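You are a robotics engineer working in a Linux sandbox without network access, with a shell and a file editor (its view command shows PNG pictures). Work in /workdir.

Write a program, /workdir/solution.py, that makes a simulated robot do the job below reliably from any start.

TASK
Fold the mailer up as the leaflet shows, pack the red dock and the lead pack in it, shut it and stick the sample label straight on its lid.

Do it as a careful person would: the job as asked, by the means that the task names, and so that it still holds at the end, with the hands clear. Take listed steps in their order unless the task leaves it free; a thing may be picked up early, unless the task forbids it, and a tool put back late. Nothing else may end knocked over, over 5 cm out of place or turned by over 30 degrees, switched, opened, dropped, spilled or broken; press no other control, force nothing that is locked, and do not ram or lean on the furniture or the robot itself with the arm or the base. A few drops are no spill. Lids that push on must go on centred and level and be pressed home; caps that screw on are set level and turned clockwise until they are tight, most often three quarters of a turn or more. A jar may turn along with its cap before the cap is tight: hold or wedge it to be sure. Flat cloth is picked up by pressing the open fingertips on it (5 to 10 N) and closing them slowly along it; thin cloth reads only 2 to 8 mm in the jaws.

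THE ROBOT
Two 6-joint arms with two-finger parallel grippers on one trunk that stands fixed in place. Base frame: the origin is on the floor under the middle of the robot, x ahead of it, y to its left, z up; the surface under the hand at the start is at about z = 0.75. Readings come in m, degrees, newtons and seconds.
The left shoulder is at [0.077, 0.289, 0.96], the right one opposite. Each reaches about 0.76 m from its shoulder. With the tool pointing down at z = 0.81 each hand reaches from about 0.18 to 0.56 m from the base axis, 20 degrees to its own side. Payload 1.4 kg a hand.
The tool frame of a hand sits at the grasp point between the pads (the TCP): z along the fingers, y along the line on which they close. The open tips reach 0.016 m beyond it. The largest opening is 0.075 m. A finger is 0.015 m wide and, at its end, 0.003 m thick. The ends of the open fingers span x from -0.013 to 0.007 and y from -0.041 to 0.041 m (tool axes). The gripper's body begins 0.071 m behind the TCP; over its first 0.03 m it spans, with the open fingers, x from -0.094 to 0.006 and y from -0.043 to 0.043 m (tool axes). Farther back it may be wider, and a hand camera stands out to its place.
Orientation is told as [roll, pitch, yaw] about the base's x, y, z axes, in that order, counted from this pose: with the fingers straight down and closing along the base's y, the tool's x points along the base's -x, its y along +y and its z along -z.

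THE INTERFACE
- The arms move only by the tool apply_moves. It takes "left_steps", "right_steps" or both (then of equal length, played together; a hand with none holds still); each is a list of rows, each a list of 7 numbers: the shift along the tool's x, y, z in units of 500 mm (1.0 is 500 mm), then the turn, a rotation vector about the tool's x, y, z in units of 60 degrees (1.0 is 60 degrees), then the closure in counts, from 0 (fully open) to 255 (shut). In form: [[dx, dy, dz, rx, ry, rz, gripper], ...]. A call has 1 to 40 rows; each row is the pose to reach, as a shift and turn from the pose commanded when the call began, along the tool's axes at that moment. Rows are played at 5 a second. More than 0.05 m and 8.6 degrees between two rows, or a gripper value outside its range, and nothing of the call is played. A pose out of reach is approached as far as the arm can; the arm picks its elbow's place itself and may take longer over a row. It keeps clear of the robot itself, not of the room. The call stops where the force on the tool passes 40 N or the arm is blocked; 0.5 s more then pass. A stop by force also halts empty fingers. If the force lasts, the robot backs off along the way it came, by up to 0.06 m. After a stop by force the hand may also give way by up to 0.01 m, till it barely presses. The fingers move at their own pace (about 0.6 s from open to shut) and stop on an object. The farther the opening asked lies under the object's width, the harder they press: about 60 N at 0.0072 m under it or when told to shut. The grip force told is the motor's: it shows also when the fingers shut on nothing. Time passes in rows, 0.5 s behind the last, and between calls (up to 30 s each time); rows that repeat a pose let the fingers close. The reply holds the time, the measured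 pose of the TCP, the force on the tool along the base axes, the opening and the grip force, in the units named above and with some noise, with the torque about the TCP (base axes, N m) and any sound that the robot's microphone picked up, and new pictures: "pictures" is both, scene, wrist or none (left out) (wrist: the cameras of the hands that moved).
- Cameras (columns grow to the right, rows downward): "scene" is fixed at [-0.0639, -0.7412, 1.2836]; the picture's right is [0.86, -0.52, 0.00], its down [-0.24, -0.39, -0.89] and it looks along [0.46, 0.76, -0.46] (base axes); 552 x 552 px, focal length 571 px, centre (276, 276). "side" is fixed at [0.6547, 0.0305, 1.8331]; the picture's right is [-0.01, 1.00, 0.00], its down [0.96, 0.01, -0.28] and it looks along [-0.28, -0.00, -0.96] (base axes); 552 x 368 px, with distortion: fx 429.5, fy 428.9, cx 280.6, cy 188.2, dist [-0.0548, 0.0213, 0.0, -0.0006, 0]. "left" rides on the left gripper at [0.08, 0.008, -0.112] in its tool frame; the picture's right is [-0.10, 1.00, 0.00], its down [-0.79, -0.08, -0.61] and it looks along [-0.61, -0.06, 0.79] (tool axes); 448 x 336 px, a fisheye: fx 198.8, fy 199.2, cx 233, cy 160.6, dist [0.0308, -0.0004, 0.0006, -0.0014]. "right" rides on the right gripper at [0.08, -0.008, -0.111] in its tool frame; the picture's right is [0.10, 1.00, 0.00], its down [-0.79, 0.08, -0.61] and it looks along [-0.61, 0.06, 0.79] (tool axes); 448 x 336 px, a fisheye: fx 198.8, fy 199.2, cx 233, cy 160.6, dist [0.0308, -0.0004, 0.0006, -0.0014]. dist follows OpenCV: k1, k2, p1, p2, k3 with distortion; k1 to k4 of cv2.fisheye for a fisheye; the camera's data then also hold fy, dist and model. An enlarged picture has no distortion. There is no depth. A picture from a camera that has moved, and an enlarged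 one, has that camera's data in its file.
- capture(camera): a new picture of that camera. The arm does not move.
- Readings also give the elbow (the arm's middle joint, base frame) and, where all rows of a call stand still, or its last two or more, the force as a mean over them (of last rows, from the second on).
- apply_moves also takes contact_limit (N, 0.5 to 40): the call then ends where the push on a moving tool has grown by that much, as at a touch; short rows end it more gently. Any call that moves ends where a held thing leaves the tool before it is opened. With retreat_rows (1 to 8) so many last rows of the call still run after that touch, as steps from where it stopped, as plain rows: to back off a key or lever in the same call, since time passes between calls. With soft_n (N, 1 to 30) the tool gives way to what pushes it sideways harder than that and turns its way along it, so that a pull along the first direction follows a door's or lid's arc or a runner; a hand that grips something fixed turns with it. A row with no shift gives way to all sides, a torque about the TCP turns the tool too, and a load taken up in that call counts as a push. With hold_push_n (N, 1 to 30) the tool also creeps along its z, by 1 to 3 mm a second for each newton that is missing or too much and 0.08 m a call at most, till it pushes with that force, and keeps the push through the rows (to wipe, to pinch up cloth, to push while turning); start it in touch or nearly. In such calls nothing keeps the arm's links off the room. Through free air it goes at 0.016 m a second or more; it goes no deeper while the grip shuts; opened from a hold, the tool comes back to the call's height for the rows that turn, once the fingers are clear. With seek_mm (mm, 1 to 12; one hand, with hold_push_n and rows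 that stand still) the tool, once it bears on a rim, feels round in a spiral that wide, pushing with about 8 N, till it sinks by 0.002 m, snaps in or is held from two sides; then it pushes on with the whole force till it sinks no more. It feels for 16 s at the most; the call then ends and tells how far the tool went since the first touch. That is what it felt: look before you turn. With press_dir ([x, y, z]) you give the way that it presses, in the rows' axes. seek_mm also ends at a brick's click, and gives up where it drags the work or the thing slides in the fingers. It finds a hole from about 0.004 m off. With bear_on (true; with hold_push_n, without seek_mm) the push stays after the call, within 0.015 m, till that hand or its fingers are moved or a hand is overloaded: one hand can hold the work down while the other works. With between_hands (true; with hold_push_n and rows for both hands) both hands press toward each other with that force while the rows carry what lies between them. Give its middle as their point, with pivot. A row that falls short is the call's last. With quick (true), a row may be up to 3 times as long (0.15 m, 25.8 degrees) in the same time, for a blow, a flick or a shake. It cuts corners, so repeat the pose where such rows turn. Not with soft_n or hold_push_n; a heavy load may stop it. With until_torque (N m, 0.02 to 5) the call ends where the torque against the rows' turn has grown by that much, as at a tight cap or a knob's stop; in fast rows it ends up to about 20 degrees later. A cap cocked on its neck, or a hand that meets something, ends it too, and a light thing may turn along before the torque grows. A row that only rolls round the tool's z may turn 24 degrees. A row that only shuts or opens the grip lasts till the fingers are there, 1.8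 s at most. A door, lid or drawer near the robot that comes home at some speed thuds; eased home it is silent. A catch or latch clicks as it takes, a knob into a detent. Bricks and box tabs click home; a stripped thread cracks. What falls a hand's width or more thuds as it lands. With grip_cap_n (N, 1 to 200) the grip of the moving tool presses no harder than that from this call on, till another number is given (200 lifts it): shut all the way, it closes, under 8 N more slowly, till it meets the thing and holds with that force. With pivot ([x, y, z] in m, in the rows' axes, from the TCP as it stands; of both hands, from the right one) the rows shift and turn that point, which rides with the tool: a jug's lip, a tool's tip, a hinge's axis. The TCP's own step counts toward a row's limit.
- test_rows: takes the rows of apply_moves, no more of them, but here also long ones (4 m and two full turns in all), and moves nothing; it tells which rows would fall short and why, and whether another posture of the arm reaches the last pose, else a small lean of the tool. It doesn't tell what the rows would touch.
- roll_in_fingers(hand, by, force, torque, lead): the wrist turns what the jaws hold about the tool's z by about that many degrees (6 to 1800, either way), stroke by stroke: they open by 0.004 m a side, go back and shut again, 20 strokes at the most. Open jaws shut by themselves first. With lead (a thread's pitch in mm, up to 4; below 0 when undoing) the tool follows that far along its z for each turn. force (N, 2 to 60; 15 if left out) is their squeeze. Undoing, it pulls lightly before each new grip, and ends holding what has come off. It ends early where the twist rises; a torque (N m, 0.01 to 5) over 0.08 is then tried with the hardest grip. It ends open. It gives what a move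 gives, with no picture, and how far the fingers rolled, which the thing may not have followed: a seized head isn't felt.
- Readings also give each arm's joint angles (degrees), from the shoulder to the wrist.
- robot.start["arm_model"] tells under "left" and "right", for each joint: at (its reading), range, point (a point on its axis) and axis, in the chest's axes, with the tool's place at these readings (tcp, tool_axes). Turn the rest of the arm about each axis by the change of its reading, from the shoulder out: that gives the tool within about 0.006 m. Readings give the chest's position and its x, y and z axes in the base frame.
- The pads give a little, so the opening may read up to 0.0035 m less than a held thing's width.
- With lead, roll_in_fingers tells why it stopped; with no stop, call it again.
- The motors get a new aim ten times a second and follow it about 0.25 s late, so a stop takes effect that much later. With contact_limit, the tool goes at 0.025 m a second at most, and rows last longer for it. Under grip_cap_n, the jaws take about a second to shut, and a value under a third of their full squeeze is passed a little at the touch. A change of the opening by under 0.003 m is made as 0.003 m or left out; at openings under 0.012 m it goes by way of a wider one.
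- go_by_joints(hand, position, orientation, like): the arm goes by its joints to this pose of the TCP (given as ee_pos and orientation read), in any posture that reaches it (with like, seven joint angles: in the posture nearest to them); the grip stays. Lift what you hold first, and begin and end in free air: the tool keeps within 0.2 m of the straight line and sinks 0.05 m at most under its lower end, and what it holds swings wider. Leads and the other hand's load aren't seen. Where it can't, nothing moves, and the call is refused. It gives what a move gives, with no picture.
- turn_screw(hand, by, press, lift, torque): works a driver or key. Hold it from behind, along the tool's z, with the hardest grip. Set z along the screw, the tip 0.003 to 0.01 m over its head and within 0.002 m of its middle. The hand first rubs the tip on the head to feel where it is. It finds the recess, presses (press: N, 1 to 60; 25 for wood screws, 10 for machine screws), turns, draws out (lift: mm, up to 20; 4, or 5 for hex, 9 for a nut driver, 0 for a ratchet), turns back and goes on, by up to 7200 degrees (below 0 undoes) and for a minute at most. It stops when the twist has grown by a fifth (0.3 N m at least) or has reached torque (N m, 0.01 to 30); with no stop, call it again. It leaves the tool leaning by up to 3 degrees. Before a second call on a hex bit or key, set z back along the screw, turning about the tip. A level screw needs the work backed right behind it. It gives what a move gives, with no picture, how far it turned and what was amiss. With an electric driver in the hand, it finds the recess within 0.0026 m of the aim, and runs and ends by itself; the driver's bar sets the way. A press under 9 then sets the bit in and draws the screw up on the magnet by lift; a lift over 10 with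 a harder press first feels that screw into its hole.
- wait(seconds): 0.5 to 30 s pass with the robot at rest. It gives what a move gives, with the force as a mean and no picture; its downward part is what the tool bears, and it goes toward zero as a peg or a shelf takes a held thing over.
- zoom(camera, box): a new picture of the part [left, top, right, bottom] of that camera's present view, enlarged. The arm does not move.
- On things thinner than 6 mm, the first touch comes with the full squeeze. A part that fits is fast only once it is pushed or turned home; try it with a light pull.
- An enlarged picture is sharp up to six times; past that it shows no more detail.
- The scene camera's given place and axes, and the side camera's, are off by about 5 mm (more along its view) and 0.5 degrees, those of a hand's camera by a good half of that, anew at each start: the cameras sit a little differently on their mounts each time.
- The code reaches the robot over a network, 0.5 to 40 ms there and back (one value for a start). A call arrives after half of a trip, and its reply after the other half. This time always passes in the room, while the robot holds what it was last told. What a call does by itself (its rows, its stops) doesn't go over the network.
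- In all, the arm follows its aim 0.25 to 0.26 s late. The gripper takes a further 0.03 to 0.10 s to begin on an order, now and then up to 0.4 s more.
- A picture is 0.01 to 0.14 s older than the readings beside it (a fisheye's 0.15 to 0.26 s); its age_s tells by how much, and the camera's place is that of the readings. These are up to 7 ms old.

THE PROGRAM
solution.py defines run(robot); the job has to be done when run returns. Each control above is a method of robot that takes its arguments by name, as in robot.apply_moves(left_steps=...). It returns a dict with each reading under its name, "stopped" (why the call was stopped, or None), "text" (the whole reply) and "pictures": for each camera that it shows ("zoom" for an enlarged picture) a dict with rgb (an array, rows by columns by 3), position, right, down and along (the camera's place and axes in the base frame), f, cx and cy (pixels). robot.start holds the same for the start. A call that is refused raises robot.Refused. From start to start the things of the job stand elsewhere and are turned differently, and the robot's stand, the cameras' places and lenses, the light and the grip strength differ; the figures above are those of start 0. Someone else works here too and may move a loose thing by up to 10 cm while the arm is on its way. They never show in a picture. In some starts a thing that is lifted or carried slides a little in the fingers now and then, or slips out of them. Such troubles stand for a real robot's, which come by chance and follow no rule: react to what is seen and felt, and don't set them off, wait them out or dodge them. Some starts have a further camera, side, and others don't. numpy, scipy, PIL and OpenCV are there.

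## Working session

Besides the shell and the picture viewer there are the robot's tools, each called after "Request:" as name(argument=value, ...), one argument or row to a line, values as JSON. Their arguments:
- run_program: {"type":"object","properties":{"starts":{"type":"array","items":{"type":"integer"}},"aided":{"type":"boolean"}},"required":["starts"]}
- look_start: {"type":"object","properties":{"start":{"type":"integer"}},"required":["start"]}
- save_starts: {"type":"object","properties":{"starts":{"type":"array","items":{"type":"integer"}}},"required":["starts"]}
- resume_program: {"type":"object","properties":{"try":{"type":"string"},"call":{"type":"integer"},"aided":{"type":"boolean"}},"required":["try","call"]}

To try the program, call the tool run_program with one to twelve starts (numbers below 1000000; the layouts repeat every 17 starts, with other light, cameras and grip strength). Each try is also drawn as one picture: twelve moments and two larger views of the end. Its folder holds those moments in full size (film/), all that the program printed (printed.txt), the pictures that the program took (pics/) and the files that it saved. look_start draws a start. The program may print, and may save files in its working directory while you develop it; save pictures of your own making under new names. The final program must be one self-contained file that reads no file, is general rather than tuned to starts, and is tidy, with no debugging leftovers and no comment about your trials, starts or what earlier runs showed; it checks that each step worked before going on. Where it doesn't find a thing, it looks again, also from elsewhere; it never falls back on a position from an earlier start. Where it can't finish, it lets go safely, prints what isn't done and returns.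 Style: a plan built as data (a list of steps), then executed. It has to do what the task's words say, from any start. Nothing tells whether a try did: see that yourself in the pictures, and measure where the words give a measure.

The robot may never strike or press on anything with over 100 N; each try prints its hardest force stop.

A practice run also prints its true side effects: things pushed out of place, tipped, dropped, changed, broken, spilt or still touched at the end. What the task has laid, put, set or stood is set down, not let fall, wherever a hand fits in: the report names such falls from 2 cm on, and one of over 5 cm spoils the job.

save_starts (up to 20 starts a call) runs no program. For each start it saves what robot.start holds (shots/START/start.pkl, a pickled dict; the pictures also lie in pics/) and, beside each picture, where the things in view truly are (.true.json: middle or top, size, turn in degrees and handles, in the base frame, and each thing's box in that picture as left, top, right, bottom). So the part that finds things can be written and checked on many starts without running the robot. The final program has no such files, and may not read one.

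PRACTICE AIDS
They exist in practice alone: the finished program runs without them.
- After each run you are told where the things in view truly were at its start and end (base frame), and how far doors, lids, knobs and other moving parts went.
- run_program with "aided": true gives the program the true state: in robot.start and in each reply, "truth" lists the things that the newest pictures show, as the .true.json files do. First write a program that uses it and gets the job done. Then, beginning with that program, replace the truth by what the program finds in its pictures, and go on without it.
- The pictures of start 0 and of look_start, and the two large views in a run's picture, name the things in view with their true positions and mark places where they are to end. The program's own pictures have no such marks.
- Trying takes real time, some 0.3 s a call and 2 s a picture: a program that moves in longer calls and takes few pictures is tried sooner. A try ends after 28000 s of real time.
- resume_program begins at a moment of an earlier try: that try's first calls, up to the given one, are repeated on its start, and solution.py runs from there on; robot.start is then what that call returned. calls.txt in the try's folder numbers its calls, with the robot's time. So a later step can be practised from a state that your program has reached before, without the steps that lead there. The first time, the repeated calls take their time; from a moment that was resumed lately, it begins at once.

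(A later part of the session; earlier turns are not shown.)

```bash
cd /workdir && cat src/a_geom.py src/b_kin.py src/c_cam.py src/d_blank.py
```

```text
import contextlib
import copy
import re
from collections import Counter, namedtuple

import numpy as np
import cv2
from scipy.ndimage import map_coordinates
from scipy.optimize import least_squares
from scipy.spatial import ConvexHull
from scipy.spatial.transform import Rotation

# ---------------------------------------------------------------- geometry
TABLE_Z = 0.75
DOWN = np.diag([-1.0, 1.0, -1.0])
EX, EY, EZ = np.eye(3)


class Trouble(Exception):
    """A step that could not be done."""


class NoRoom(Trouble):
    """A step that the arms have no room or reach for."""


def rv(v):
    """Rotation matrices of rotation vectors."""
    v = np.array(v, float)
    return Rotation.from_rotvec(v.reshape(-1, 3)).as_matrix().reshape(v.shape + (3,))


def rot(axis, degrees):
    return rv(np.asarray(axis, float) * np.radians(degrees)[..., None])


def log_rot(R):
    return Rotation.from_matrix(R.reshape(-1, 3, 3)).as_rotvec().reshape(R.shape[:-1])


def turned(R, v):
    return (R @ np.asarray(v, float)[..., None])[..., 0]


def pose(R, p):
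    T = np.zeros(np.broadcast_shapes(np.shape(R)[:-2], np.shape(p)[:-1]) + (4, 4))
    T[..., :3, :3], T[..., :3, 3], T[..., 3, 3] = R, p, 1
    return T


def shift(p):
    return pose(np.eye(3), p)


def turn_about(point, axis, degrees):
    R = rot(axis, degrees)
    return pose(R, point - turned(R, point))


def inv(T):
    R = T[..., :3, :3].swapaxes(-1, -2)
    return pose(R, -turned(R, T[..., :3, 3]))


def apply(T, P):
    """Points moved by one pose, or a list of points moved by each of many poses."""
    P = np.asarray(P, float) @ T[..., :3, :3].swapaxes(-1, -2)
    return P + (T[..., None, :3, 3] if P.ndim >= T.ndim > 2 else T[..., :3, 3])


def blend(A, B, t):
    t = np.asarray(t, float)[..., None]
    return pose(A[:3, :3] @ rv(t * log_rot(A[:3, :3].T @ B[:3, :3])), A[:3, 3] + t * (B[:3, 3] - A[:3, 3]))


def gap(A, B):
    """Distance (m) and angle (degrees) between poses."""
    D = inv(A) @ B
    return norm(D[..., :3, 3]), np.degrees(norm(log_rot(D[..., :3, :3])))


def norm(v):
    return np.linalg.norm(v, axis=-1)


def unit(v):
    v = np.asarray(v, float)
    return v / norm(v)[..., None]


def mm(*v):
    return np.array(v, float) / 1000


def wrap(degrees, period=360):
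    return (degrees + period / 2) % period - period / 2


def flat_pose(x, y, yaw, z=TABLE_Z):
    return pose(rot(EZ, yaw), np.stack(np.broadcast_arrays(x, y, z), -1))


def yaw_of(T):
    return np.degrees(np.arctan2(T[..., 1, 0], T[..., 0, 0]))


def tool_axes(roll, pitch, yaw):
    return rot(EZ, yaw) @ rot(EY, pitch) @ rot(EX, roll) @ DOWN


def pointing(fingers, camera):
    """Tool axes with the fingers along one direction and the camera's side toward another."""
    z = unit(fingers)
    y = unit(np.cross(z, camera))
    return np.stack(np.broadcast_arrays(np.cross(y, z), y, z), -1)


def search(cost, size, first=None, count=160, rounds=7, spread=1.0):
    """Lowest cost found by sampling ever closer round the best samples, and where it lies."""
    best = np.zeros(size) if first is None else first
    X = best + spread * RANDOM.standard_normal((3 * count, size))
    for k in range(rounds):
        X[0] = best
        costs = cost(X)
        order = np.argsort(costs)
        best, lowest, parents = X[order[0]], costs[order[0]], X[order[:max(2, 14 - 2 * k)]]
        X = parents[RANDOM.integers(len(parents), size=count)]
        X = X + spread * 0.45 * 0.72 ** k * RANDOM.standard_normal(X.shape) * (RANDOM.random(X.shape) < 0.6)
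    return lowest, best


RANDOM = np.random.default_rng(0)

# ---------------------------------------------------------------- arm model
# A hand's pose has the tool's axes and its origin between the fingertips.
SIDE = {'left': 1, 'right': -1}
JOINT_RANGE = np.radians([[-148, 173], [-88, 118], [22, 175], [-88, 88], [2, 178], [-118, 118]])
FRICTION = np.radians([0.35, 1.1, 0.65, 0.68, 0.8, 0.65])     # how far a joint trails its command
BACKLASH = np.radians([0.19, 0.05, 0.06, 0.1, 0.12, 0.14])
STIFFNESS = np.array([80.0, 80, 80, 10, 10, 10])              # N m per radian
SAG = np.radians([0, 0.1, 0.22, 0.2, 0.5, 0])                 # per N m of gravity load
TIP = shift(mm(1, 0, 16))                                     # from the TCP
OPEN, SHUT = 0.075, 0.0


def arm_chain(s):
    points = np.array([[.06, .3 * s, .9191], [.08, .3 * s, .96], [.08, .3 * s, 1.224],
                       [.02, .3 * s, 1.469], [.02, .3 * s, 1.543], [.02, .3 * s, 1.543]])
    axes = np.array([-s * EZ, EY, EY, EY, -s * EX, EY])
    return points, axes, pose([[1, 0, 0], [0, 0, -s], [0, s, 0]], [.064, .1337 * s, 1.543]) @ TIP


CHAIN = {hand: arm_chain(s) for hand, s in SIDE.items()}


def link_moves(hand, q):
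    """How each link has moved from its place in the stretched arm."""
    points, axes, _ = CHAIN[hand]
    T = turn_about(points, axes, np.degrees(q))
    for j in range(1, 6):
        T[..., j, :, :] = T[..., j - 1, :, :] @ T[..., j, :, :]
    return T


def fk(hand, q):
    return link_moves(hand, q)[..., 5, :, :] @ CHAIN[hand][2]


def ik(hand, T):
    """Joint angles for poses of the hand; out of reach, the elbow passes its range."""
    s, x, z = SIDE[hand], T[..., :3, 0], T[..., :3, 2]
    wrist = T[..., :3, 3] - 0.045 * x - 0.1823 * z - [0.06, 0.3 * s, 0.96]
    heading = np.arctan2(wrist[..., 1], wrist[..., 0])
    ahead = np.stack([np.cos(heading), np.sin(heading), 0 * heading], -1)
    pitch = np.arctan2((z * ahead).sum(-1), z[..., 2]) % (2 * np.pi)
    x0 = ahead * np.cos(pitch)[..., None] - EZ * np.sin(pitch)[..., None]
    r, h = norm(wrist[..., :2]) - 0.02 - 0.074 * np.sin(pitch), wrist[..., 2] - 0.074 * np.cos(pitch)
    upper, fore = 0.264, np.hypot(0.06, 0.245)
    c = (r * r + h * h - upper ** 2 - fore ** 2) / (2 * upper * fore)
    bend = np.arccos(np.clip(c, -1, 1)) - np.maximum(c - 1, 0)
    q2, q3 = np.arctan2(r, h) - np.arctan2(fore * np.sin(bend), upper + fore * np.cos(bend)), bend + np.arctan2(0.06, 0.245)
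    return np.stack([-s * heading, q2, q3, pitch - q2 - q3, np.arccos(np.clip(-s * np.cross(ahead, z)[..., 2], -1, 1)),
                     np.arctan2(-s * (x * np.cross(z, x0)).sum(-1), (x * x0).sum(-1))], -1)


def joint_margin(q):
    """Degrees left to the nearest joint stop."""
    return np.degrees(np.minimum(q - JOINT_RANGE[:, 0], JOINT_RANGE[:, 1] - q).min(-1))


def joint_lines(hand, q):
    T, (points, axes, tool) = link_moves(hand, q), CHAIN[hand]
    return turned(T[..., :3, :3], points) + T[..., :3, 3], turned(T[..., :3, :3], axes), T[..., 5, :, :] @ tool


def gravity_load(hand, q):
    P, A, T = joint_lines(hand, q)
    masses = [(P[..., 1:3, :].mean(-2), 1.2, 2), (P[..., 2:4, :].mean(-2), 1.0, 3),
              (P[..., 4, :] + 0.04 * SIDE[hand] * A[..., 4, :], 0.4, 4), (apply(T, mm(-45, 0, -126)), 0.9, 6)]
    return sum(9.81 * mass * np.cross(centre[..., None, :] - P, A)[..., 2] * (np.arange(6) < n) for centre, mass, n in masses)


def wrench(push):
    """A force, with no torque unless it comes with one."""
    return np.concatenate([push, np.zeros(np.shape(push))], -1)[..., :6]


def give(hand, q, push):
    """How far each joint's command must lead for the fingertips to push with that force (and torque)."""
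    P, A, T = joint_lines(hand, q)
    return turned(np.concatenate([np.cross(A, T[..., None, :3, 3] - P), A], -1), wrench(push)) / STIFFNESS


def beads(a, b, radius, n):
    """A row of balls from a to b: x, y, z and radius, given in mm."""
    return np.linspace([*a, np.ravel(radius)[0]], [*b, np.ravel(radius)[-1]], n) / 1000


# The arm as balls: one finger and the hand in the hand's axes, the links as in the stretched left arm.
FINGER = np.concatenate([beads((3, 1.3, -3), (2, 3, -28), (2.5, 4.5), 4), beads((-3, 1.3, -3), (-13, 3, -28), (2.5, 4.5), 4),
                         beads((-1, 5, -42), (-5, 10, -66), (7, 12), 3), beads((-23, 5, -42), (-62, 10, -68), (7, 12), 4),
                         beads((-82, 11, -83), (-8, 11, -83), 14, 4)])
HAND = np.concatenate([beads((-45, 0, -150), (-45, 0, -125), 34, 2), beads((84, 0, -135), (84, 0, -135), 21, 1),
                       beads((5, 0, -150), (52, 0, -141), 11, 3), beads((-85, 0, -115), (-85, 0, -115), 24, 1)]
                      + [beads((-76, y, -102), (-12, y, -102), 19, 3) for y in (-29, 0, 29)])
LINKS = {4: beads((20, 305, 1543), (20, 270, 1543), 38, 2), 3: beads((-20, 300, 1500), (-45, 300, 1543), 40, 2),
         2: beads((20, 300, 1469), (20, 300, 1224), 42, 7), 1: beads((80, 300, 1224), (80, 300, 1030), 48, 4)}
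RADII = np.concatenate([FINGER, FINGER, HAND, *LINKS.values()])[:, 3]
FROM_TIP = np.r_[-FINGER[:, 2], -FINGER[:, 2], -HAND[:, 2], np.full(sum(map(len, LINKS.values())), 0.2)]


def arm_balls(hand, q, opening):
    """Centres of the arm's balls."""
    T = link_moves(hand, q)
    finger = FINGER[:, :3] + np.asarray(opening, float)[..., None, None] * EY / 2
    tool = T[..., 5, :, :] @ CHAIN[hand][2]
    return np.concatenate([apply(tool, finger), apply(tool, finger * [1, -1, 1]), apply(tool, HAND[:, :3])]
                          + [apply(T[..., j, :, :], balls[:, :3] * [1, SIDE[hand], 1]) for j, balls in LINKS.items()], -2)


# ---------------------------------------------------------------- cameras
class View:
    """One picture with its camera."""

    def __init__(self, data):
        self.rgb = np.asarray(data['rgb'])
        axes = np.array([data['right'], data['down'], data['along']], float).T
        self.told = pose(Rotation.from_matrix(axes).as_matrix(), data['position'])
        self.T = self.told.copy()
        self.f = np.array([data['f'], data.get('fy', data['f'])], float)
        self.c = np.array([data['cx'], data['cy']], float) - 0.5
        self.dist = data.get('dist')
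        self.fisheye = data.get('model') == 'fisheye'
        self.size = np.array(self.rgb.shape[1::-1])
        self.smooth = cv2.GaussianBlur(self.rgb.astype(np.float32), (0, 0), 0.6)

    def project(self, P, T=None):
        T = self.T if T is None else T
        d = (np.asarray(P, float) - T[:3, 3]) @ T[:3, :3]
        xy, z, k = d[..., :2], d[..., 2:], self.dist
        if self.fisheye:
            r = np.linalg.norm(xy, axis=-1, keepdims=True) + 1e-12
            t = np.arctan2(r, z)
            u = np.minimum(t, 1.6) ** 2
            xy = xy / r * t * (1 + u * (k[0] + u * (k[1] + u * (k[2] + u * k[3]))))
        else:
            xy = xy / np.maximum(z, 1e-3)
            if k is not None:
                u = np.minimum((xy ** 2).sum(-1, keepdims=True), 2.0)
                xy = xy * (1 + u * (k[0] + u * (k[1] + u * k[4])))
        return self.c + self.f * xy

    def rays(self, uv):
        """Unit directions, in the camera's axes, of pixels."""
        seen = (np.asarray(uv, float) - self.c) / self.f
        r = np.linalg.norm(seen, axis=-1, keepdims=True) + 1e-12
        t, k = r, self.dist
        for _ in range(6 if k is not None else 0):
            u = np.minimum(t, 1.5) ** 2
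            t = r / (1 + u * (k[0] + u * (k[1] + u * (k[2] + u * k[3] if self.fisheye else k[4]))))
        if not self.fisheye:
            t = np.arctan(t)
        return np.concatenate([seen / r * np.sin(t), np.cos(t)], -1)

    def on_plane(self, uv, z):
        d = self.rays(uv) @ self.T[:3, :3].T
        return self.T[:3, 3] + d * ((z - self.T[2, 3]) / d[..., 2:])

    def inside(self, uv, margin=2):
        ok = ((uv > margin) & (uv < self.size - 1 - margin)).all(-1)
        if self.fisheye:
            ok &= np.linalg.norm(uv - self.size / 2, axis=-1) < 0.47 * self.size[0] - margin
        return ok

    def colours(self, uv):
        shape = uv.shape[:-1]
        at = [uv[..., 1].ravel(), uv[..., 0].ravel()]
        return np.stack([map_coordinates(self.smooth[..., k], at, order=1, mode='nearest') for k in range(3)], -1).reshape(shape + (3,))


def warmth(rgb):
    """About +0.2 on brown card, below 0 on the blue bench, near 0 on greys."""
    return (rgb[..., 0] - rgb[..., 2]) / (rgb.sum(-1) + 30)


def is_card(rgb):
    r, g, b = rgb[..., 0], rgb[..., 1], rgb[..., 2]
    return (warmth(rgb) > 0.08) & (g > 0.6 * r) & (r > g) & (r > 45)


def is_bench(rgb):
    return (warmth(rgb) < -0.06) & (rgb[..., 2] > 0.85 * rgb[..., 1])


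# ---------------------------------------------------------------- the mailer's die-cut (mm)
# Mailer frame: origin under the middle of the floor, x toward the lid, y to the left.
CARD = 0.0016
FLOOR_X, FLOOR_Y, EAR_Y, WING_Y = 51.0, 80.9, 78.4, 72.7
LID_X, TUCK_X, TOP_Y, INNER_Y = 114.6, 214.6, 145.0, 149.6


def both_halves(half):
    return half + [(x, -y) for x, y in half[::-1]]


def die_cut():
    """name: (parent, point on the crease, axis of the fold, outline)."""
    notch = [(-114.6 + 11 * np.cos(a), 11 * np.sin(a)) for a in np.radians([15, 50, 90])]
    ear = [(53, EAR_Y), (53, 121), (57.5, 125.1), (97, 125), (111.5, 100.3), (113, EAR_Y)]
    wing = [(117.3, WING_Y), (118.5, 82), (121.7, 90.4), (127, 99.3), (136.3, 109.5), (147, 119),
            (159.3, 128.1), (189.7, 128.1), (209.7, WING_Y)]
    cut = {
        'floor': (None, (0, 0), EY, both_halves([(-FLOOR_X, FLOOR_Y), (FLOOR_X, FLOOR_Y)])),
        'front': ('floor', (-FLOOR_X, 0), EY, both_halves(notch + [(-LID_X, EAR_Y), (-FLOOR_X, EAR_Y)])),
        'back': ('floor', (FLOOR_X, 0), -EY, both_halves([(FLOOR_X, EAR_Y), (LID_X, EAR_Y)])),
        'lid': ('back', (LID_X, 0), -EY, both_halves([(LID_X, WING_Y), (TUCK_X, WING_Y)])),
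        'tuck': ('lid', (TUCK_X, 0), -EY, both_halves([(TUCK_X, 68.4), (251, 68.4), (259.3, 66.7), (267, 61.2), (271.3, 54), (273, 46)])),
    }
    for name, s in SIDE.items():
        def side(parent, y, outline):
            return parent, (0, s * y), s * EX, [(a, s * b) for a, b in outline]
        cut['front ear ' + name] = side('front', EAR_Y, [(-x, y) for x, y in ear])
        cut['back ear ' + name] = side('back', EAR_Y, ear)
        cut['wing ' + name] = side('lid', WING_Y, wing)
        cut['outer ' + name] = side('floor', FLOOR_Y, [(-52, FLOOR_Y), (-52, TOP_Y), (52, TOP_Y), (52, FLOOR_Y)])
        cut['top ' + name] = side('outer ' + name, TOP_Y, [(-48.5, TOP_Y), (-48.3, INNER_Y), (48.3, INNER_Y), (48.5, TOP_Y)])
        cut['inner ' + name] = side('top ' + name, INNER_Y, [(-48.3, INNER_Y), (-45.3, 211.6), (-10.8, 211.6), (-7.5, 213.4),
                                                             (7.5, 213.4), (10.8, 211.6), (45.3, 211.6), (48.3, INNER_Y)])
    return {name: (parent, np.r_[mm(*at), CARD / 2], axis, np.c_[np.array(outline) / 1000, np.full(len(outline), CARD / 2)])
            for name, (parent, at, axis, outline) in cut.items()}


PANELS = die_cut()


def panel_poses(M, folds):
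    """Where each panel is, as a move of its place in the flat blank."""
    poses = {}
    for name, (parent, at, axis, _) in PANELS.items():
        poses[name] = M @ folds.get(name, np.eye(4)) if parent is None else poses[parent] @ turn_about(at, axis, folds.get(name, 0.0))
    return poses


def blank_mask(step, reach):
    n = int(round(reach / step))
    mask = np.zeros((2 * n + 1, 2 * n + 1), np.uint8)
    for _, _, _, outline in PANELS.values():
        cv2.fillPoly(mask, [np.round((outline[:, 1::-1] / step + n) * 16).astype(np.int32)], 1, shift=4)
    return mask


def edge_samples(outline, spacing):
    """Points along an outline with their directions and outward normals."""
    centre, samples = outline.mean(0), []
    for a, b in zip(outline, np.roll(outline, -1, 0)):
        length = np.linalg.norm(b - a)
        if length > 0.007:
            along = (b - a) / length
            out = np.cross(along, EZ)
            out *= np.sign(out @ (a - centre))
            n = max(1, int(length / spacing))
            samples += [(a + (b - a) * (k + 0.5) / n, along, out) for k in range(n)]
    return np.array(samples).reshape(-1, 3, 3)


def blank_rim():
    samples = np.concatenate([edge_samples(outline, 0.005) for _, _, _, outline in PANELS.values()])
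    beyond = np.round((samples[:, 0, :2] + 0.004 * samples[:, 2, :2]) / 0.001).astype(int) + 300
    return samples[blank_mask(0.001, 0.3)[beyond[:, 0], beyond[:, 1]] == 0]


RIM = blank_rim()


def find_blank(views):
    """Rough pose of the flat blank and how well it matches (1 at best)."""
    step = 0.005
    xs, ys = np.arange(-0.3, 1.2, step), np.arange(-0.9, 0.9, step)
    grid = np.stack(np.meshgrid(xs, ys, [TABLE_Z], indexing='ij'), -1)[:, :, 0]
    total, weight = np.zeros(grid.shape[:2]), np.zeros(grid.shape[:2])
    for view in views:
        uv = view.project(grid)
        rgb, seen = view.colours(uv), view.inside(uv)
        card, bench = is_card(rgb) & seen, is_bench(rgb) & seen
        total += card * 1.0 - bench
        weight += card | bench
    evidence = (total / np.maximum(weight, 1)).astype(np.float32)
    mask = blank_mask(step, 0.32).astype(np.float32)
    around = cv2.dilate(mask, cv2.getStructuringElement(cv2.MORPH_ELLIPSE, (13, 13))) - mask
    pattern, n = (mask / mask.sum() - around / around.sum()) / 2, len(mask) // 2
    best = (-1, None)
    for yaw in range(-120, 121, 3):
        turned = cv2.warpAffine(pattern, cv2.getRotationMatrix2D((n, n), yaw, 1), pattern.shape)
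        _, score, _, (j, i) = cv2.minMaxLoc(cv2.matchTemplate(evidence, turned, cv2.TM_CCORR))
        if score > best[0]:
            best = (score, flat_pose(xs[i + n], ys[j + n], yaw))
    return best[1], best[0]


def camera_from_blank(view, M, searches=(28, 20, 14, 9, 6, 4, 3)):
    """The camera's pose against the flat blank's rim, or None."""
    P, along, out = apply(M, RIM[:, 0]), RIM[:, 1] @ M[:3, :3].T, RIM[:, 2] @ M[:3, :3].T
    T = view.T.copy()
    for reach in searches:
        uv = view.project(P, T)
        normal = unit((view.project(P + 0.001 * along, T) - uv)[:, ::-1] * [-1, 1])
        normal *= np.sign(((view.project(P + 0.001 * out, T) - uv) * normal).sum(1))[:, None]
        s = np.arange(-reach - 3, reach + 3.1, 0.5)
        line = uv[:, None] + normal[:, None] * s[:, None]
        rgb = view.colours(line)
        drop = rgb[:, 5:-7, 0] - rgb[:, 7:-5, 0]
        rim = is_card(rgb[:, :-12]) & is_bench(rgb[:, 12:]) & view.inside(line[:, 6:-6], 4)
        k = np.where(rim, drop, -1).argmax(1)
        i = np.arange(len(k))
        good = rim[i, k] & (k > 0) & (k < drop.shape[1] - 1)
        if good.sum() < 50:
            return None
        i, k, normal = i[good], k[good], normal[good]
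        a, b, c = drop[i, k - 1], drop[i, k], drop[i, k + 1]
        found = uv[i] + normal * (s[k + 6] + 0.5 * np.clip(0.5 * (a - c) / (a - 2 * b + c - 1e-6), -1, 1))[:, None]

        def misfit(x):
            return ((view.project(P[i], T @ pose(rv(x[:3]), x[3:])) - found) * normal).sum(1)
        for _ in range(3):
            r = misfit(np.zeros(6))
            J = np.stack([(misfit(d) - r) / 1e-5 for d in 1e-5 * np.eye(6)], 1)
            w = 1 / (1 + (4 * r / reach) ** 2)
            x = -np.linalg.solve(J.T @ (J * w[:, None]) + np.diag([1e2] * 3 + [1e4] * 3), J.T @ (w * r))
            T = T @ pose(rv(x[:3]), x[3:])
    return T if np.median(np.abs(r)) < 0.5 else None
```

```bash
cd /workdir && cat src/e_room.py src/f_rig.py src/g_acalib.py
```

```text
# ---------------------------------------------------------------- room for the arms
def slab(outline, low, high):
    """The bounding planes of a convex outline that is thick from low to high."""
    corners = cv2.convexHull(np.float32(outline)[:, :2] * 1000)
    corners = cv2.approxPolyDP(corners, 1.5, True)[:, 0] / 1000
    sides = np.insert(ConvexHull(corners).equations, 2, 0, 1)
    return np.r_[np.resize(sides, (8, 4)), [[0, 0, 1, -high], [0, 0, -1, low]]]


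def block(T, length, width, low, high):
    return slab(np.array([[1, 1], [1, -1], [-1, -1], [-1, 1]]) * [length / 2, width / 2], low, high) @ inv(T)


PANEL_SLABS = np.array([slab(outline, 0, CARD) for _, _, _, outline in PANELS.values()])
BODY = {'trunk': block(np.eye(4), 0.31, 0.94, 0.0, 0.925),
        **{hand + ' shoulder': block(shift([0.06, 0.3 * s, 0]), 0.11, 0.1, 0.9, 1.03) for hand, s in SIDE.items()}}
BENCH_CORNER, BENCH_CELL = np.array([0.0, -0.8, TABLE_Z]), 0.008
WANTED = np.clip(0.15 * FROM_TIP, 0.002, 0.015)


def slab_distances(slabs, points):
    d = np.float32(slabs.swapaxes(0, 1).reshape(-1, 4)) @ np.float32(np.insert(points.reshape(-1, 3), 3, 1, 1).T)
    d = d.reshape(10, len(slabs), *points.shape[:-1])
    side, face = d[:8].max(0), d[8:].max(0)
    return np.hypot(np.maximum(side, 0), np.maximum(face, 0)) + np.minimum(np.maximum(side, face), 0)


class Room:
    """The mailer as it was last seen, and what else stands on the bench."""

    def __init__(self):
        self.M, self.folds, self.worked, self.tried = None, {}, {}, Counter()
        self.places, self.things, self.bench = {}, {}, None
        self.clicked, self.packed, self.carried, self.wing_arm = set(), {}, 0, None

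    def free_bench(self, points):
        return map_coordinates(self.bench, np.moveaxis((points - BENCH_CORNER) / BENCH_CELL, -1, 0)[:2], order=1, mode='nearest')

    def crowding(self, balls, folds=None, touching=(), reach=0.03, moves=None):
        """For each arm in a batch: 0 with room to spare, 1 where it touches something, more where it cuts into it.

        The last bit of the fingers may touch what is named in touching. moves shifts the mailer, for each arm anew."""
        names, slabs, near = ['bench', *BODY, *self.things], [], balls[:, :-4]
        d = [near[None, ..., 2] - TABLE_Z - CARD, slab_distances(np.array([*BODY.values(), *self.things.values()]), near)]
        if self.M is not None:
            for k, (name, T) in enumerate(panel_poses(self.M, {**self.folds, **(folds or {})}).items()):
                if T[2, 2] < 0.999 or abs(T[2, 3] - TABLE_Z) > 0.002:
                    names.append(name)
                    slabs.append(PANEL_SLABS[k] @ inv(T))
        if slabs:
            d.append(slab_distances(np.array(slabs), near if moves is None else apply(inv(moves), near)))
        d = np.concatenate(d) - RADII[:-4]
        for k, name in enumerate(names):
            if name in touching:
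                d[k][:, FROM_TIP[:-4] < (0.015 if name == 'bench' else reach)] = 1
        return np.maximum(1 - d.min(0) / WANTED[:-4], 0).max(1)


class Sweep:
    """The space that an arm takes up, as a grid of distances."""
    CELL, FAR = 0.008, 0.075

    def __init__(self, balls):
        balls = np.c_[balls.reshape(-1, 3), np.resize(RADII, balls.size // 3)]
        balls = balls[np.unique(np.round(balls / [0.004, 0.004, 0.004, 0.001]), axis=0, return_index=True)[1]]
        self.corner = balls[:, :3].min(0) - 0.135
        self.grid = np.full(np.ceil((balls[:, :3].max(0) + 0.135 - self.corner) / self.CELL).astype(int), self.FAR, np.float32)
        for *centre, radius in balls:
            at, n = (centre - self.corner) / self.CELL, (radius + self.FAR) / self.CELL
            window = tuple(slice(int(c - n) + 1, int(c + n) + 1) for c in at)
            x, y, z = (np.float32((np.arange(w.start, w.stop) - c) * self.CELL) ** 2 for w, c in zip(window, at))
            np.minimum(self.grid[window], np.sqrt(x[:, None, None] + y[:, None] + z) - np.float32(radius), out=self.grid[window])

    def crowding(self, balls):
        d = map_coordinates(self.grid, np.moveaxis((balls - self.corner) / self.CELL, -1, 0), order=1, cval=self.FAR)
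        return np.maximum(1 - ((d - RADII).min(-1) - 0.006) / 0.02, 0)


def strain(q):
    """0 for joints well inside their range, 1 at a stop."""
    return np.maximum(1 - joint_margin(q) / 12, 0)


# ---------------------------------------------------------------- motion
NO_PUSH = np.zeros(3)
LEANS = rot(unit(RANDOM.standard_normal((1500, 3))), np.linspace(0, 45, 1500))


class Arm:
    """One arm: its readings, its command, and how its true pose differs from what is read."""

    def __init__(self, hand, reading):
        self.hand, self.s = hand, SIDE[hand]
        self.offset, self.lean, self.mount = np.zeros(6), np.zeros(6), np.eye(4)
        self.opening, self.sent_opening, self.at_work, self.load = OPEN, OPEN, False, None
        self.update(reading)
        self.relax()

    def update(self, reading):
        h = self.hand
        self.told = pose(tool_axes(*reading[h + '_orientation']), reading[h + '_ee_pos']) @ TIP
        self.q = ik(h, self.told)
        self.width = reading[h + '_gripper_width']
        self.force = np.array(reading[h + '_contact_force'], float)

    def relax(self):
        """The command has become the measured pose."""
        self.command, self.aim, self.push, self.queue = self.q.copy(), self.q.copy(), NO_PUSH, np.zeros((0, 7))

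    def error(self, q, lean=0.0):
        return self.offset + SAG * gravity_load(self.hand, q) - BACKLASH * lean

    def true_pose(self, q, lean=0.0):
        return fk(self.hand, q + self.error(q, lean))

    @property
    def pose(self):
        return self.true_pose(self.q, self.lean)

    @property
    def goal(self):
        return self.true_pose(self.aim)

    def solve(self, T):
        """Joint readings at which the hand truly is at T."""
        q = ik(self.hand, T)
        return q - self.error(q)

    def within_reach(self, T, margin=8):
        """T, leaned about the fingertips no more than the arm needs, or None."""
        leaned = pose(LEANS @ T[:3, :3], T[:3, 3])
        fine = joint_margin(self.solve(leaned)) > margin
        return leaned[fine.argmax()] if fine.any() else None

    def bodies(self, T=None, opening=None, push=None):
        """The arm's balls where it truly is and where its command lies."""
        T, opening, push = (self.goal, self.opening, self.push) if T is None else (T, opening, push)
        q = self.solve(T)
        return arm_balls(self.hand, np.stack([ik(self.hand, T), q + give(self.hand, q, push)]), opening)

    def commands(self, q, openings, pushes):
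        """The joint command for each step of a way: led by friction and by the push."""
        leans, last = [], self.aim if self.push.any() or len(self.queue) else self.q
        for step in q:
            self.lean = np.clip(self.lean + (step - last) / np.radians(0.2), -1, 1)
            leans.append(self.lean)
            last = step
        self.aim, self.push, self.opening = q[-1], pushes[-1], openings[-1]
        return np.c_[q + (0.85 * FRICTION + BACKLASH) * np.array(leans) + give(self.hand, q, pushes), openings]

    def queued(self, count=0):
        """The last command sent and those that wait, the last one repeated till so many wait."""
        rows = np.r_[[[*self.command, self.sent_opening]], self.queue]
        return rows[np.minimum(np.arange(max(count + 1, len(rows))), len(rows) - 1)]

    def rows(self, count):
        """Takes so many commands off the queue, as rows."""
        commands, self.queue = self.queued(count)[1:count + 1], self.queue[count:]
        D = TIP @ inv(fk(self.hand, self.command)) @ fk(self.hand, commands[:, :6]) @ inv(TIP)
        self.command, self.sent_opening = commands[-1, :6], commands[-1, 6]
        closure = np.clip(255 * (1 - commands[:, 6] / OPEN), 0, 255)
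        return np.c_[D[:, :3, 3] / 0.5, np.degrees(log_rot(D[:, :3, :3])) / 60, closure].tolist()


def resample(values, counts):
    """Each stretch between two rows of values cut into so many steps."""
    return np.concatenate([np.linspace(a, b, n + 1)[1:] for a, b, n in zip(values, values[1:], counts)])


def steps_for(poses, step, turn):
    distance, angle = gap(poses[:-1], poses[1:])
    return np.ceil(np.maximum(np.maximum(distance / step, angle / turn), 1e-6)).astype(int)


class Rig:
    """Both arms, the cameras and the room."""

    def __init__(self, robot):
        self.robot, self.reply, self.room, self.clicks = robot, robot.start, Room(), 0
        self.arms = {hand: Arm(hand, robot.start) for hand in SIDE}
        self.left, self.right = self.arms.values()

    def other(self, arm):
        return self.right if arm is self.left else self.left

    def call(self, name, **arguments):
        reply = getattr(self.robot, name)(**arguments)
        if 'left_ee_pos' in reply:
            for line in reply['text'].split('\n'):  # DEV
                if line and not line.startswith(('t:', 'left_', 'right_', 'chest', 'left joints', 'right joints')):  # DEV
                    log('   !', self.robot.n, line[:170])  # DEV
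            self.reply = reply
            self.clicks += len(re.findall('heard:.*click', reply['text']))
            for arm in self.arms.values():
                arm.update(reply)
        return reply

    def enqueue(self, arm, commands):
        """Queues joint commands in rows that are short enough, as early as the other arm's queue leaves room for them."""
        other, commands = self.other(arm), np.r_[arm.queued()[-1:], commands]
        commands = resample(commands, steps_for(fk(arm.hand, commands[:, :6]) @ inv(TIP), 0.046, 8.2))
        start, theirs = len(arm.queue), other.queue[len(arm.queue):]
        if len(theirs):
            mine, theirs = arm_balls(arm.hand, commands[:, :6], commands[:, 6]), arm_balls(other.hand, theirs[:, :6], theirs[:, 6])
            apart = np.array([(norm(theirs[:, :, None] - balls) - RADII[:, None] - RADII).min((1, 2)) for balls in mine])
            row, their_row = np.nonzero(apart < np.minimum(0.03, apart[:, -1:] - 0.003))
            start += min(max(their_row - row + 3, default=0), len(theirs))
        arm.queue = np.r_[arm.queued(start)[1:], commands]

    def flush(self, **options):
        """Plays all that is queued. Card that gives way between the fingers ends a call and drops both commands, but not the move."""
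        while count := min(40, max(len(arm.queue) for arm in self.arms.values())):
            queues = {arm: arm.queued() for arm in self.arms.values()}
            reply = self.call('apply_moves', **{arm.hand + '_steps': arm.rows(count) for arm in queues if len(arm.queue)}, **options)
            if gave_way := re.search(r'row (\d+).*left the tool', reply['stopped'] or ''):
                for arm in queues:
                    arm.command, arm.queue = arm.q.copy(), arm.queue[:0]
                for arm, queue in queues.items():
                    self.enqueue(arm, queue[min(int(gave_way[1]), len(queue) - 1):])
            elif reply['stopped'] or 'out of reach' in reply['text']:
                self.relax()
                raise Trouble('a move fell short: %s' % (reply['stopped'] or 'out of reach'))

    def relax(self):
        """Sends each hand to where it is, so that its command is known again."""
        for hand, arm in self.arms.items():
            self.call('go_by_joints', hand=hand, position=list(self.reply[hand + '_ee_pos']), orientation=list(self.reply[hand + '_orientation']))
            arm.relax()

    def wait(self, seconds):
        self.flush()
        self.call('wait', seconds=seconds)

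    def move(self, arm, poses, opening=None, push=NO_PUSH, step=0.028, turn=5.0):
        """Queues straight lines through the poses."""
        poses = np.r_[[arm.goal], np.reshape(poses, (-1, 4, 4))]
        extras = np.zeros((len(poses), 7))
        extras[0], extras[1:, 0], extras[1:, 1:] = [arm.opening, *wrench(arm.push)], arm.opening if opening is None else opening, wrench(push)
        change = np.diff(extras, axis=0)
        counts = np.maximum(steps_for(poses, step, turn), np.ceil(np.maximum(norm(change[:, 1:4] / [2.5, 2.5, 5.5]), abs(change[:, 0]) / 0.014))).astype(int)
        q = arm.solve(np.concatenate([blend(A, B, np.arange(1, n + 1) / n) for A, B, n in zip(poses, poses[1:], counts)]))
        if joint_margin(q).min() < 1:
            raise Trouble('the %s hand cannot reach %s' % (arm.hand, np.round(poses[-1, :3, 3], 2)))
        extras = resample(extras, counts)
        self.enqueue(arm, arm.commands(q, extras[:, 0], extras[:, 1:]))

    def travel(self, arm, T, opening=None, touching=()):
        """Queues a curve through free air to T that keeps the arm clear."""
        opening = arm.opening if opening is None else opening
        first, last, others = arm.aim, arm.solve(T), Sweep(self.other(arm).bodies())
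        if joint_margin(last) < 1:
            raise Trouble('the %s hand cannot reach %s' % (arm.hand, np.round(T[:3, 3], 2)))
        scale = np.radians([12, 12, 15, 15, 15, 20])

        def curve(X, t):
            t = t[:, None]
            return first + (last - first) * t + 3 * t * (1 - t) * scale * ((1 - t) * X[:, None, :6] + t * X[:, None, 6:])

        def opening_at(t):
            return arm.opening + (opening - arm.opening) * np.clip(3 * t - 1, 0, 1)

        def tightness(X):
            t = (1 - np.cos(np.linspace(0, np.pi, 22))) / 2
            q = curve(X, t)
            balls = arm_balls(arm.hand, q + arm.error((first + last) / 2), opening_at(t))
            balls = balls.reshape(-1, *balls.shape[2:])
            tight = np.maximum(self.room.crowding(balls, touching=touching), others.crowding(balls)).reshape(len(X), -1)
            tips = balls[:, 0].reshape(len(X), -1, 3)
            away = np.minimum(norm(tips - tips[:, :1]), norm(tips - tips[:, -1:]))
            loose = self.room.crowding(balls - np.clip(0.3 * away, 0, 0.02).reshape(-1, 1, 1) * EZ, touching=touching).reshape(len(X), -1)
            return np.maximum(np.maximum(tight, 0.6 * np.minimum(loose, 1.5)), strain(q))

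        def cost(X):
            tight = tightness(X)
            return (tight ** 2).max(1) + (tight ** 2).mean(1) + 0.01 * (X ** 2).sum(1)
        x = np.zeros(12)
        straight = tightness(x[None])[0]
        if straight.max() > max(0.3, straight[0], straight[-1]) + 0.05:
            x = search(cost, 12, count=24, rounds=6)[1]
            if tightness(x[None]).max() > max(0.92, straight[0] + 0.1):
                raise Trouble('no way for the %s hand to %s' % (arm.hand, np.round(T[:3, 3], 2)))
        t = np.linspace(0, 1, 41)
        distance, angle = gap(*(lambda P: (P[:-1], P[1:]))(fk(arm.hand, curve(x[None], t)[0])))
        length = np.r_[0, np.cumsum(np.maximum(distance / 0.038, angle / 7.0) + 1e-6)]
        n = int(np.ceil(length[-1])) + 1
        even = np.arange(1, n + 1) / n
        t = np.interp(length[-1] * (even - 0.1 * np.sin(2 * np.pi * even) / np.pi), length, t)
        self.enqueue(arm, arm.commands(curve(x[None], t)[0], opening_at(t), np.zeros((n, 3))))

    def free_pose(self, arm, T, others=None):
        """The pose nearest to T in which the arm has room, or None."""
        T = arm.within_reach(T)
        if T is None:
            return None
        others = others or Sweep(self.other(arm).bodies())

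        def poses(X):
            return shift(0.02 * X[..., :3]) @ T @ pose(rv(0.2 * X[..., 3:]), np.zeros(3))

        def tightness(X):
            q = ik(arm.hand, poses(X))
            balls = arm_balls(arm.hand, q, OPEN)
            return np.max([strain(q - arm.offset), self.room.crowding(balls), others.crowding(balls)], 0)
        if tightness(np.zeros((1, 6))) < 0.4:
            return T
        x = search(lambda X: 30 * tightness(X) ** 2 + (X ** 2).sum(1), 6, count=30, rounds=5)[1]
        return poses(x) if tightness(x[None]) < 0.6 else None

    def rise(self, arm, height=0.05):
        """Draws the hand back along its fingers and upward."""
        T = arm.goal
        T = shift(height * unit(EZ - T[:3, 2])) @ T
        leaned = arm.within_reach(T, 3)
        self.move(arm, T if leaned is None else leaned, step=0.015)

    def clear_way(self, arm, bodies):
        """Sends the arm toward its home if it stands where the other one is to go."""
        sweep = Sweep(bodies)
        if sweep.crowding(arm.bodies()).max() > 0:
            T = self.free_pose(arm, home_pose(arm), sweep)
            self.travel(arm, home_pose(arm) if T is None else T)

    def grip(self, arm, opening, **options):
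        self.move(arm, [arm.goal] * 3, opening, arm.push)
        self.flush(**options)

    def settle(self, arm, tolerance=0.0012, tries=3):
        """Nudges each joint until the hand is where it was sent."""
        self.flush()
        for _ in range(tries):
            if gap(arm.pose, arm.goal)[0] < tolerance:
                break
            miss = arm.aim + BACKLASH * arm.lean - arm.q
            onward = miss * arm.lean > 0
            back = ~onward & (np.abs(miss) > np.radians([0.3, 0.15, 0.17, 0.3, 0.4, 0.6]))
            arm.lean = np.where(back, np.sign(miss), arm.lean)
            lead = arm.command + miss * (onward | back) + back * (1.5 * FRICTION + 2 * BACKLASH) * arm.lean
            self.enqueue(arm, [[*lead, arm.opening]])
            self.flush()

    def hand_view(self, arm, box=None):
        """A picture from a hand at rest, placed by the arm's true pose."""
        self.flush()
        if box is None:
            view = View(self.call('capture', camera=arm.hand)['pictures'][arm.hand])
        else:
            view = View(self.call('zoom', camera=arm.hand, box=list(box))['pictures']['zoom'])
        view.T = arm.pose @ arm.mount @ inv(arm.told) @ view.told
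        return view


# ---------------------------------------------------------------- calibration on the flat blank
TIP_BOX = (170, 105, 296, 199)
TIP_CORNERS = np.array([mm(5.5, -38.8, -0.3), mm(5.5, 38.8, -0.3)])


def fingertip_pixels(view):
    """The two open fingertips, dark against the card, or None."""
    red = view.smooth[..., 0]
    h, w = red.shape
    dark = (red < 0.5 * np.percentile(red[:h // 3], 50)) & ~is_bench(view.smooth)
    count, labels = cv2.connectedComponents(cv2.morphologyEx(dark.astype(np.uint8), cv2.MORPH_OPEN, np.ones((3, 3))))
    fingers = np.isin(labels, np.setdiff1d(labels[-5], [0]))
    tips = []
    for half in (np.arange(w) < w / 2, np.arange(w) >= w / 2):
        v, u = np.nonzero(fingers & half)
        if len(v) < 500:
            return None
        tip = np.array([u[v < v.min() + 4].mean(), v.min() - 0.5])
        if not is_card(view.colours(tip + np.array([[0, -6.], [-7, -4], [7, -4]]))).all():
            return None
        tips.append(tip)
    return np.array(tips)


def fit_arms(rig, sightings, tips, M):
    """Fits joint offsets, camera mounts and the blank's pose to what the hands saw of the blank."""
    spread = np.r_[np.radians([1.5, 2, 2, 4, 4, 2]), np.radians([0.5] * 3), [0.005] * 3]

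    def unpack(x):
        for k, arm in enumerate(rig.arms.values()):
            y = x[3 + 12 * k:15 + 12 * k] * spread
            arm.offset, arm.mount = y[:6], pose(rv(y[6:9]), y[9:])
        return M @ flat_pose(0.03 * x[0], 0.03 * x[1], 3 * x[2], 0)

    def misfit(x):
        blank, r = unpack(x), [x]
        for arm, q, lean, camera, on_blank, weight in sightings:
            seen, model = blank @ on_blank @ inv(camera) @ inv(arm.mount), arm.true_pose(q, lean)
            r += [weight * (seen - model)[:3, 3] / 0.0013, weight * log_rot(seen[:3, :3].T @ model[:3, :3]) / np.radians(0.25)]
        for arm, camera, rays in tips:
            r.append((unit(apply(inv(arm.mount @ camera), TIP_CORNERS)) - rays).ravel() / 0.001)
        return np.concatenate(r)
    fit = least_squares(misfit, np.zeros(27), loss='soft_l1', f_scale=2, max_nfev=15)
    return unpack(fit.x), misfit(fit.x)


def sighting(arm, view, M, weight=1.0):
    T = camera_from_blank(view, M)
    if T is None:
        return []
    camera = inv(arm.told) @ view.told
    return [(arm, arm.q.copy(), arm.lean.copy(), camera, inv(M) @ T, weight)]


def home_pose(arm):
    return pose(tool_axes(0, 0, 15 * arm.s), [0.29, 0.28 * arm.s, 0.95])


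CALIBRATION_POSES = [(40, 0, 100, 0, 0, 0), (20, 0, 55, 0, 0, 40), (-70, 0, 60, 10, -25, 70), (80, -30, 60, 0, -25, 20),
                     (20, 130, 70, -35, -10, -20), (0, 80, 60, 20, -10, -40)]


def calibrate(rig):
    views = {k: View(v) for k, v in rig.reply['pictures'].items()}
    for arm in rig.arms.values():
        rig.travel(arm, home_pose(arm))
    rig.flush()
    rig.fixed = {k: View(rig.call('capture', camera=k)['pictures'][k]) for k in views if k not in SIDE}
    M, score = find_blank(list(rig.fixed.values()))
    sightings, tips = [], []
    for arm in rig.arms.values():
        s = arm.s
        for k, (x, y, z, roll, pitch, yaw) in enumerate(CALIBRATION_POSES):
            T = rig.free_pose(arm, M @ pose(tool_axes(-s * roll, pitch, -s * yaw), mm(x, s * y, z)))
            if T is None:
                continue
            rig.travel(arm, T)
            rig.move(arm, arm.goal)
            sightings += sighting(arm, rig.hand_view(arm), M)
            if k and not any(seen[0] is arm for seen in tips):
                view = rig.hand_view(arm, TIP_BOX)
                found = fingertip_pixels(view)
                if found is not None:
                    tips.append((arm, inv(arm.told) @ view.told, view.rays(found)))
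            if k == 0:
                M, _ = fit_arms(rig, sightings, tips, M)
        rig.travel(arm, home_pose(arm))
    M, r = fit_arms(rig, sightings, tips, M)
    log('cal', len(sightings), len(tips), np.sqrt((r[27:] ** 2).mean()))  # DEV
    rig.room.M, rig.room.folds = M, dict.fromkeys(NAMES[1:], 0.0)
    for view in rig.fixed.values():
        T = camera_from_blank(view, M, (14, 9, 6, 4, 3))
        log('fixed', T is not None)  # DEV
        view.T = view.T if T is None else T
```

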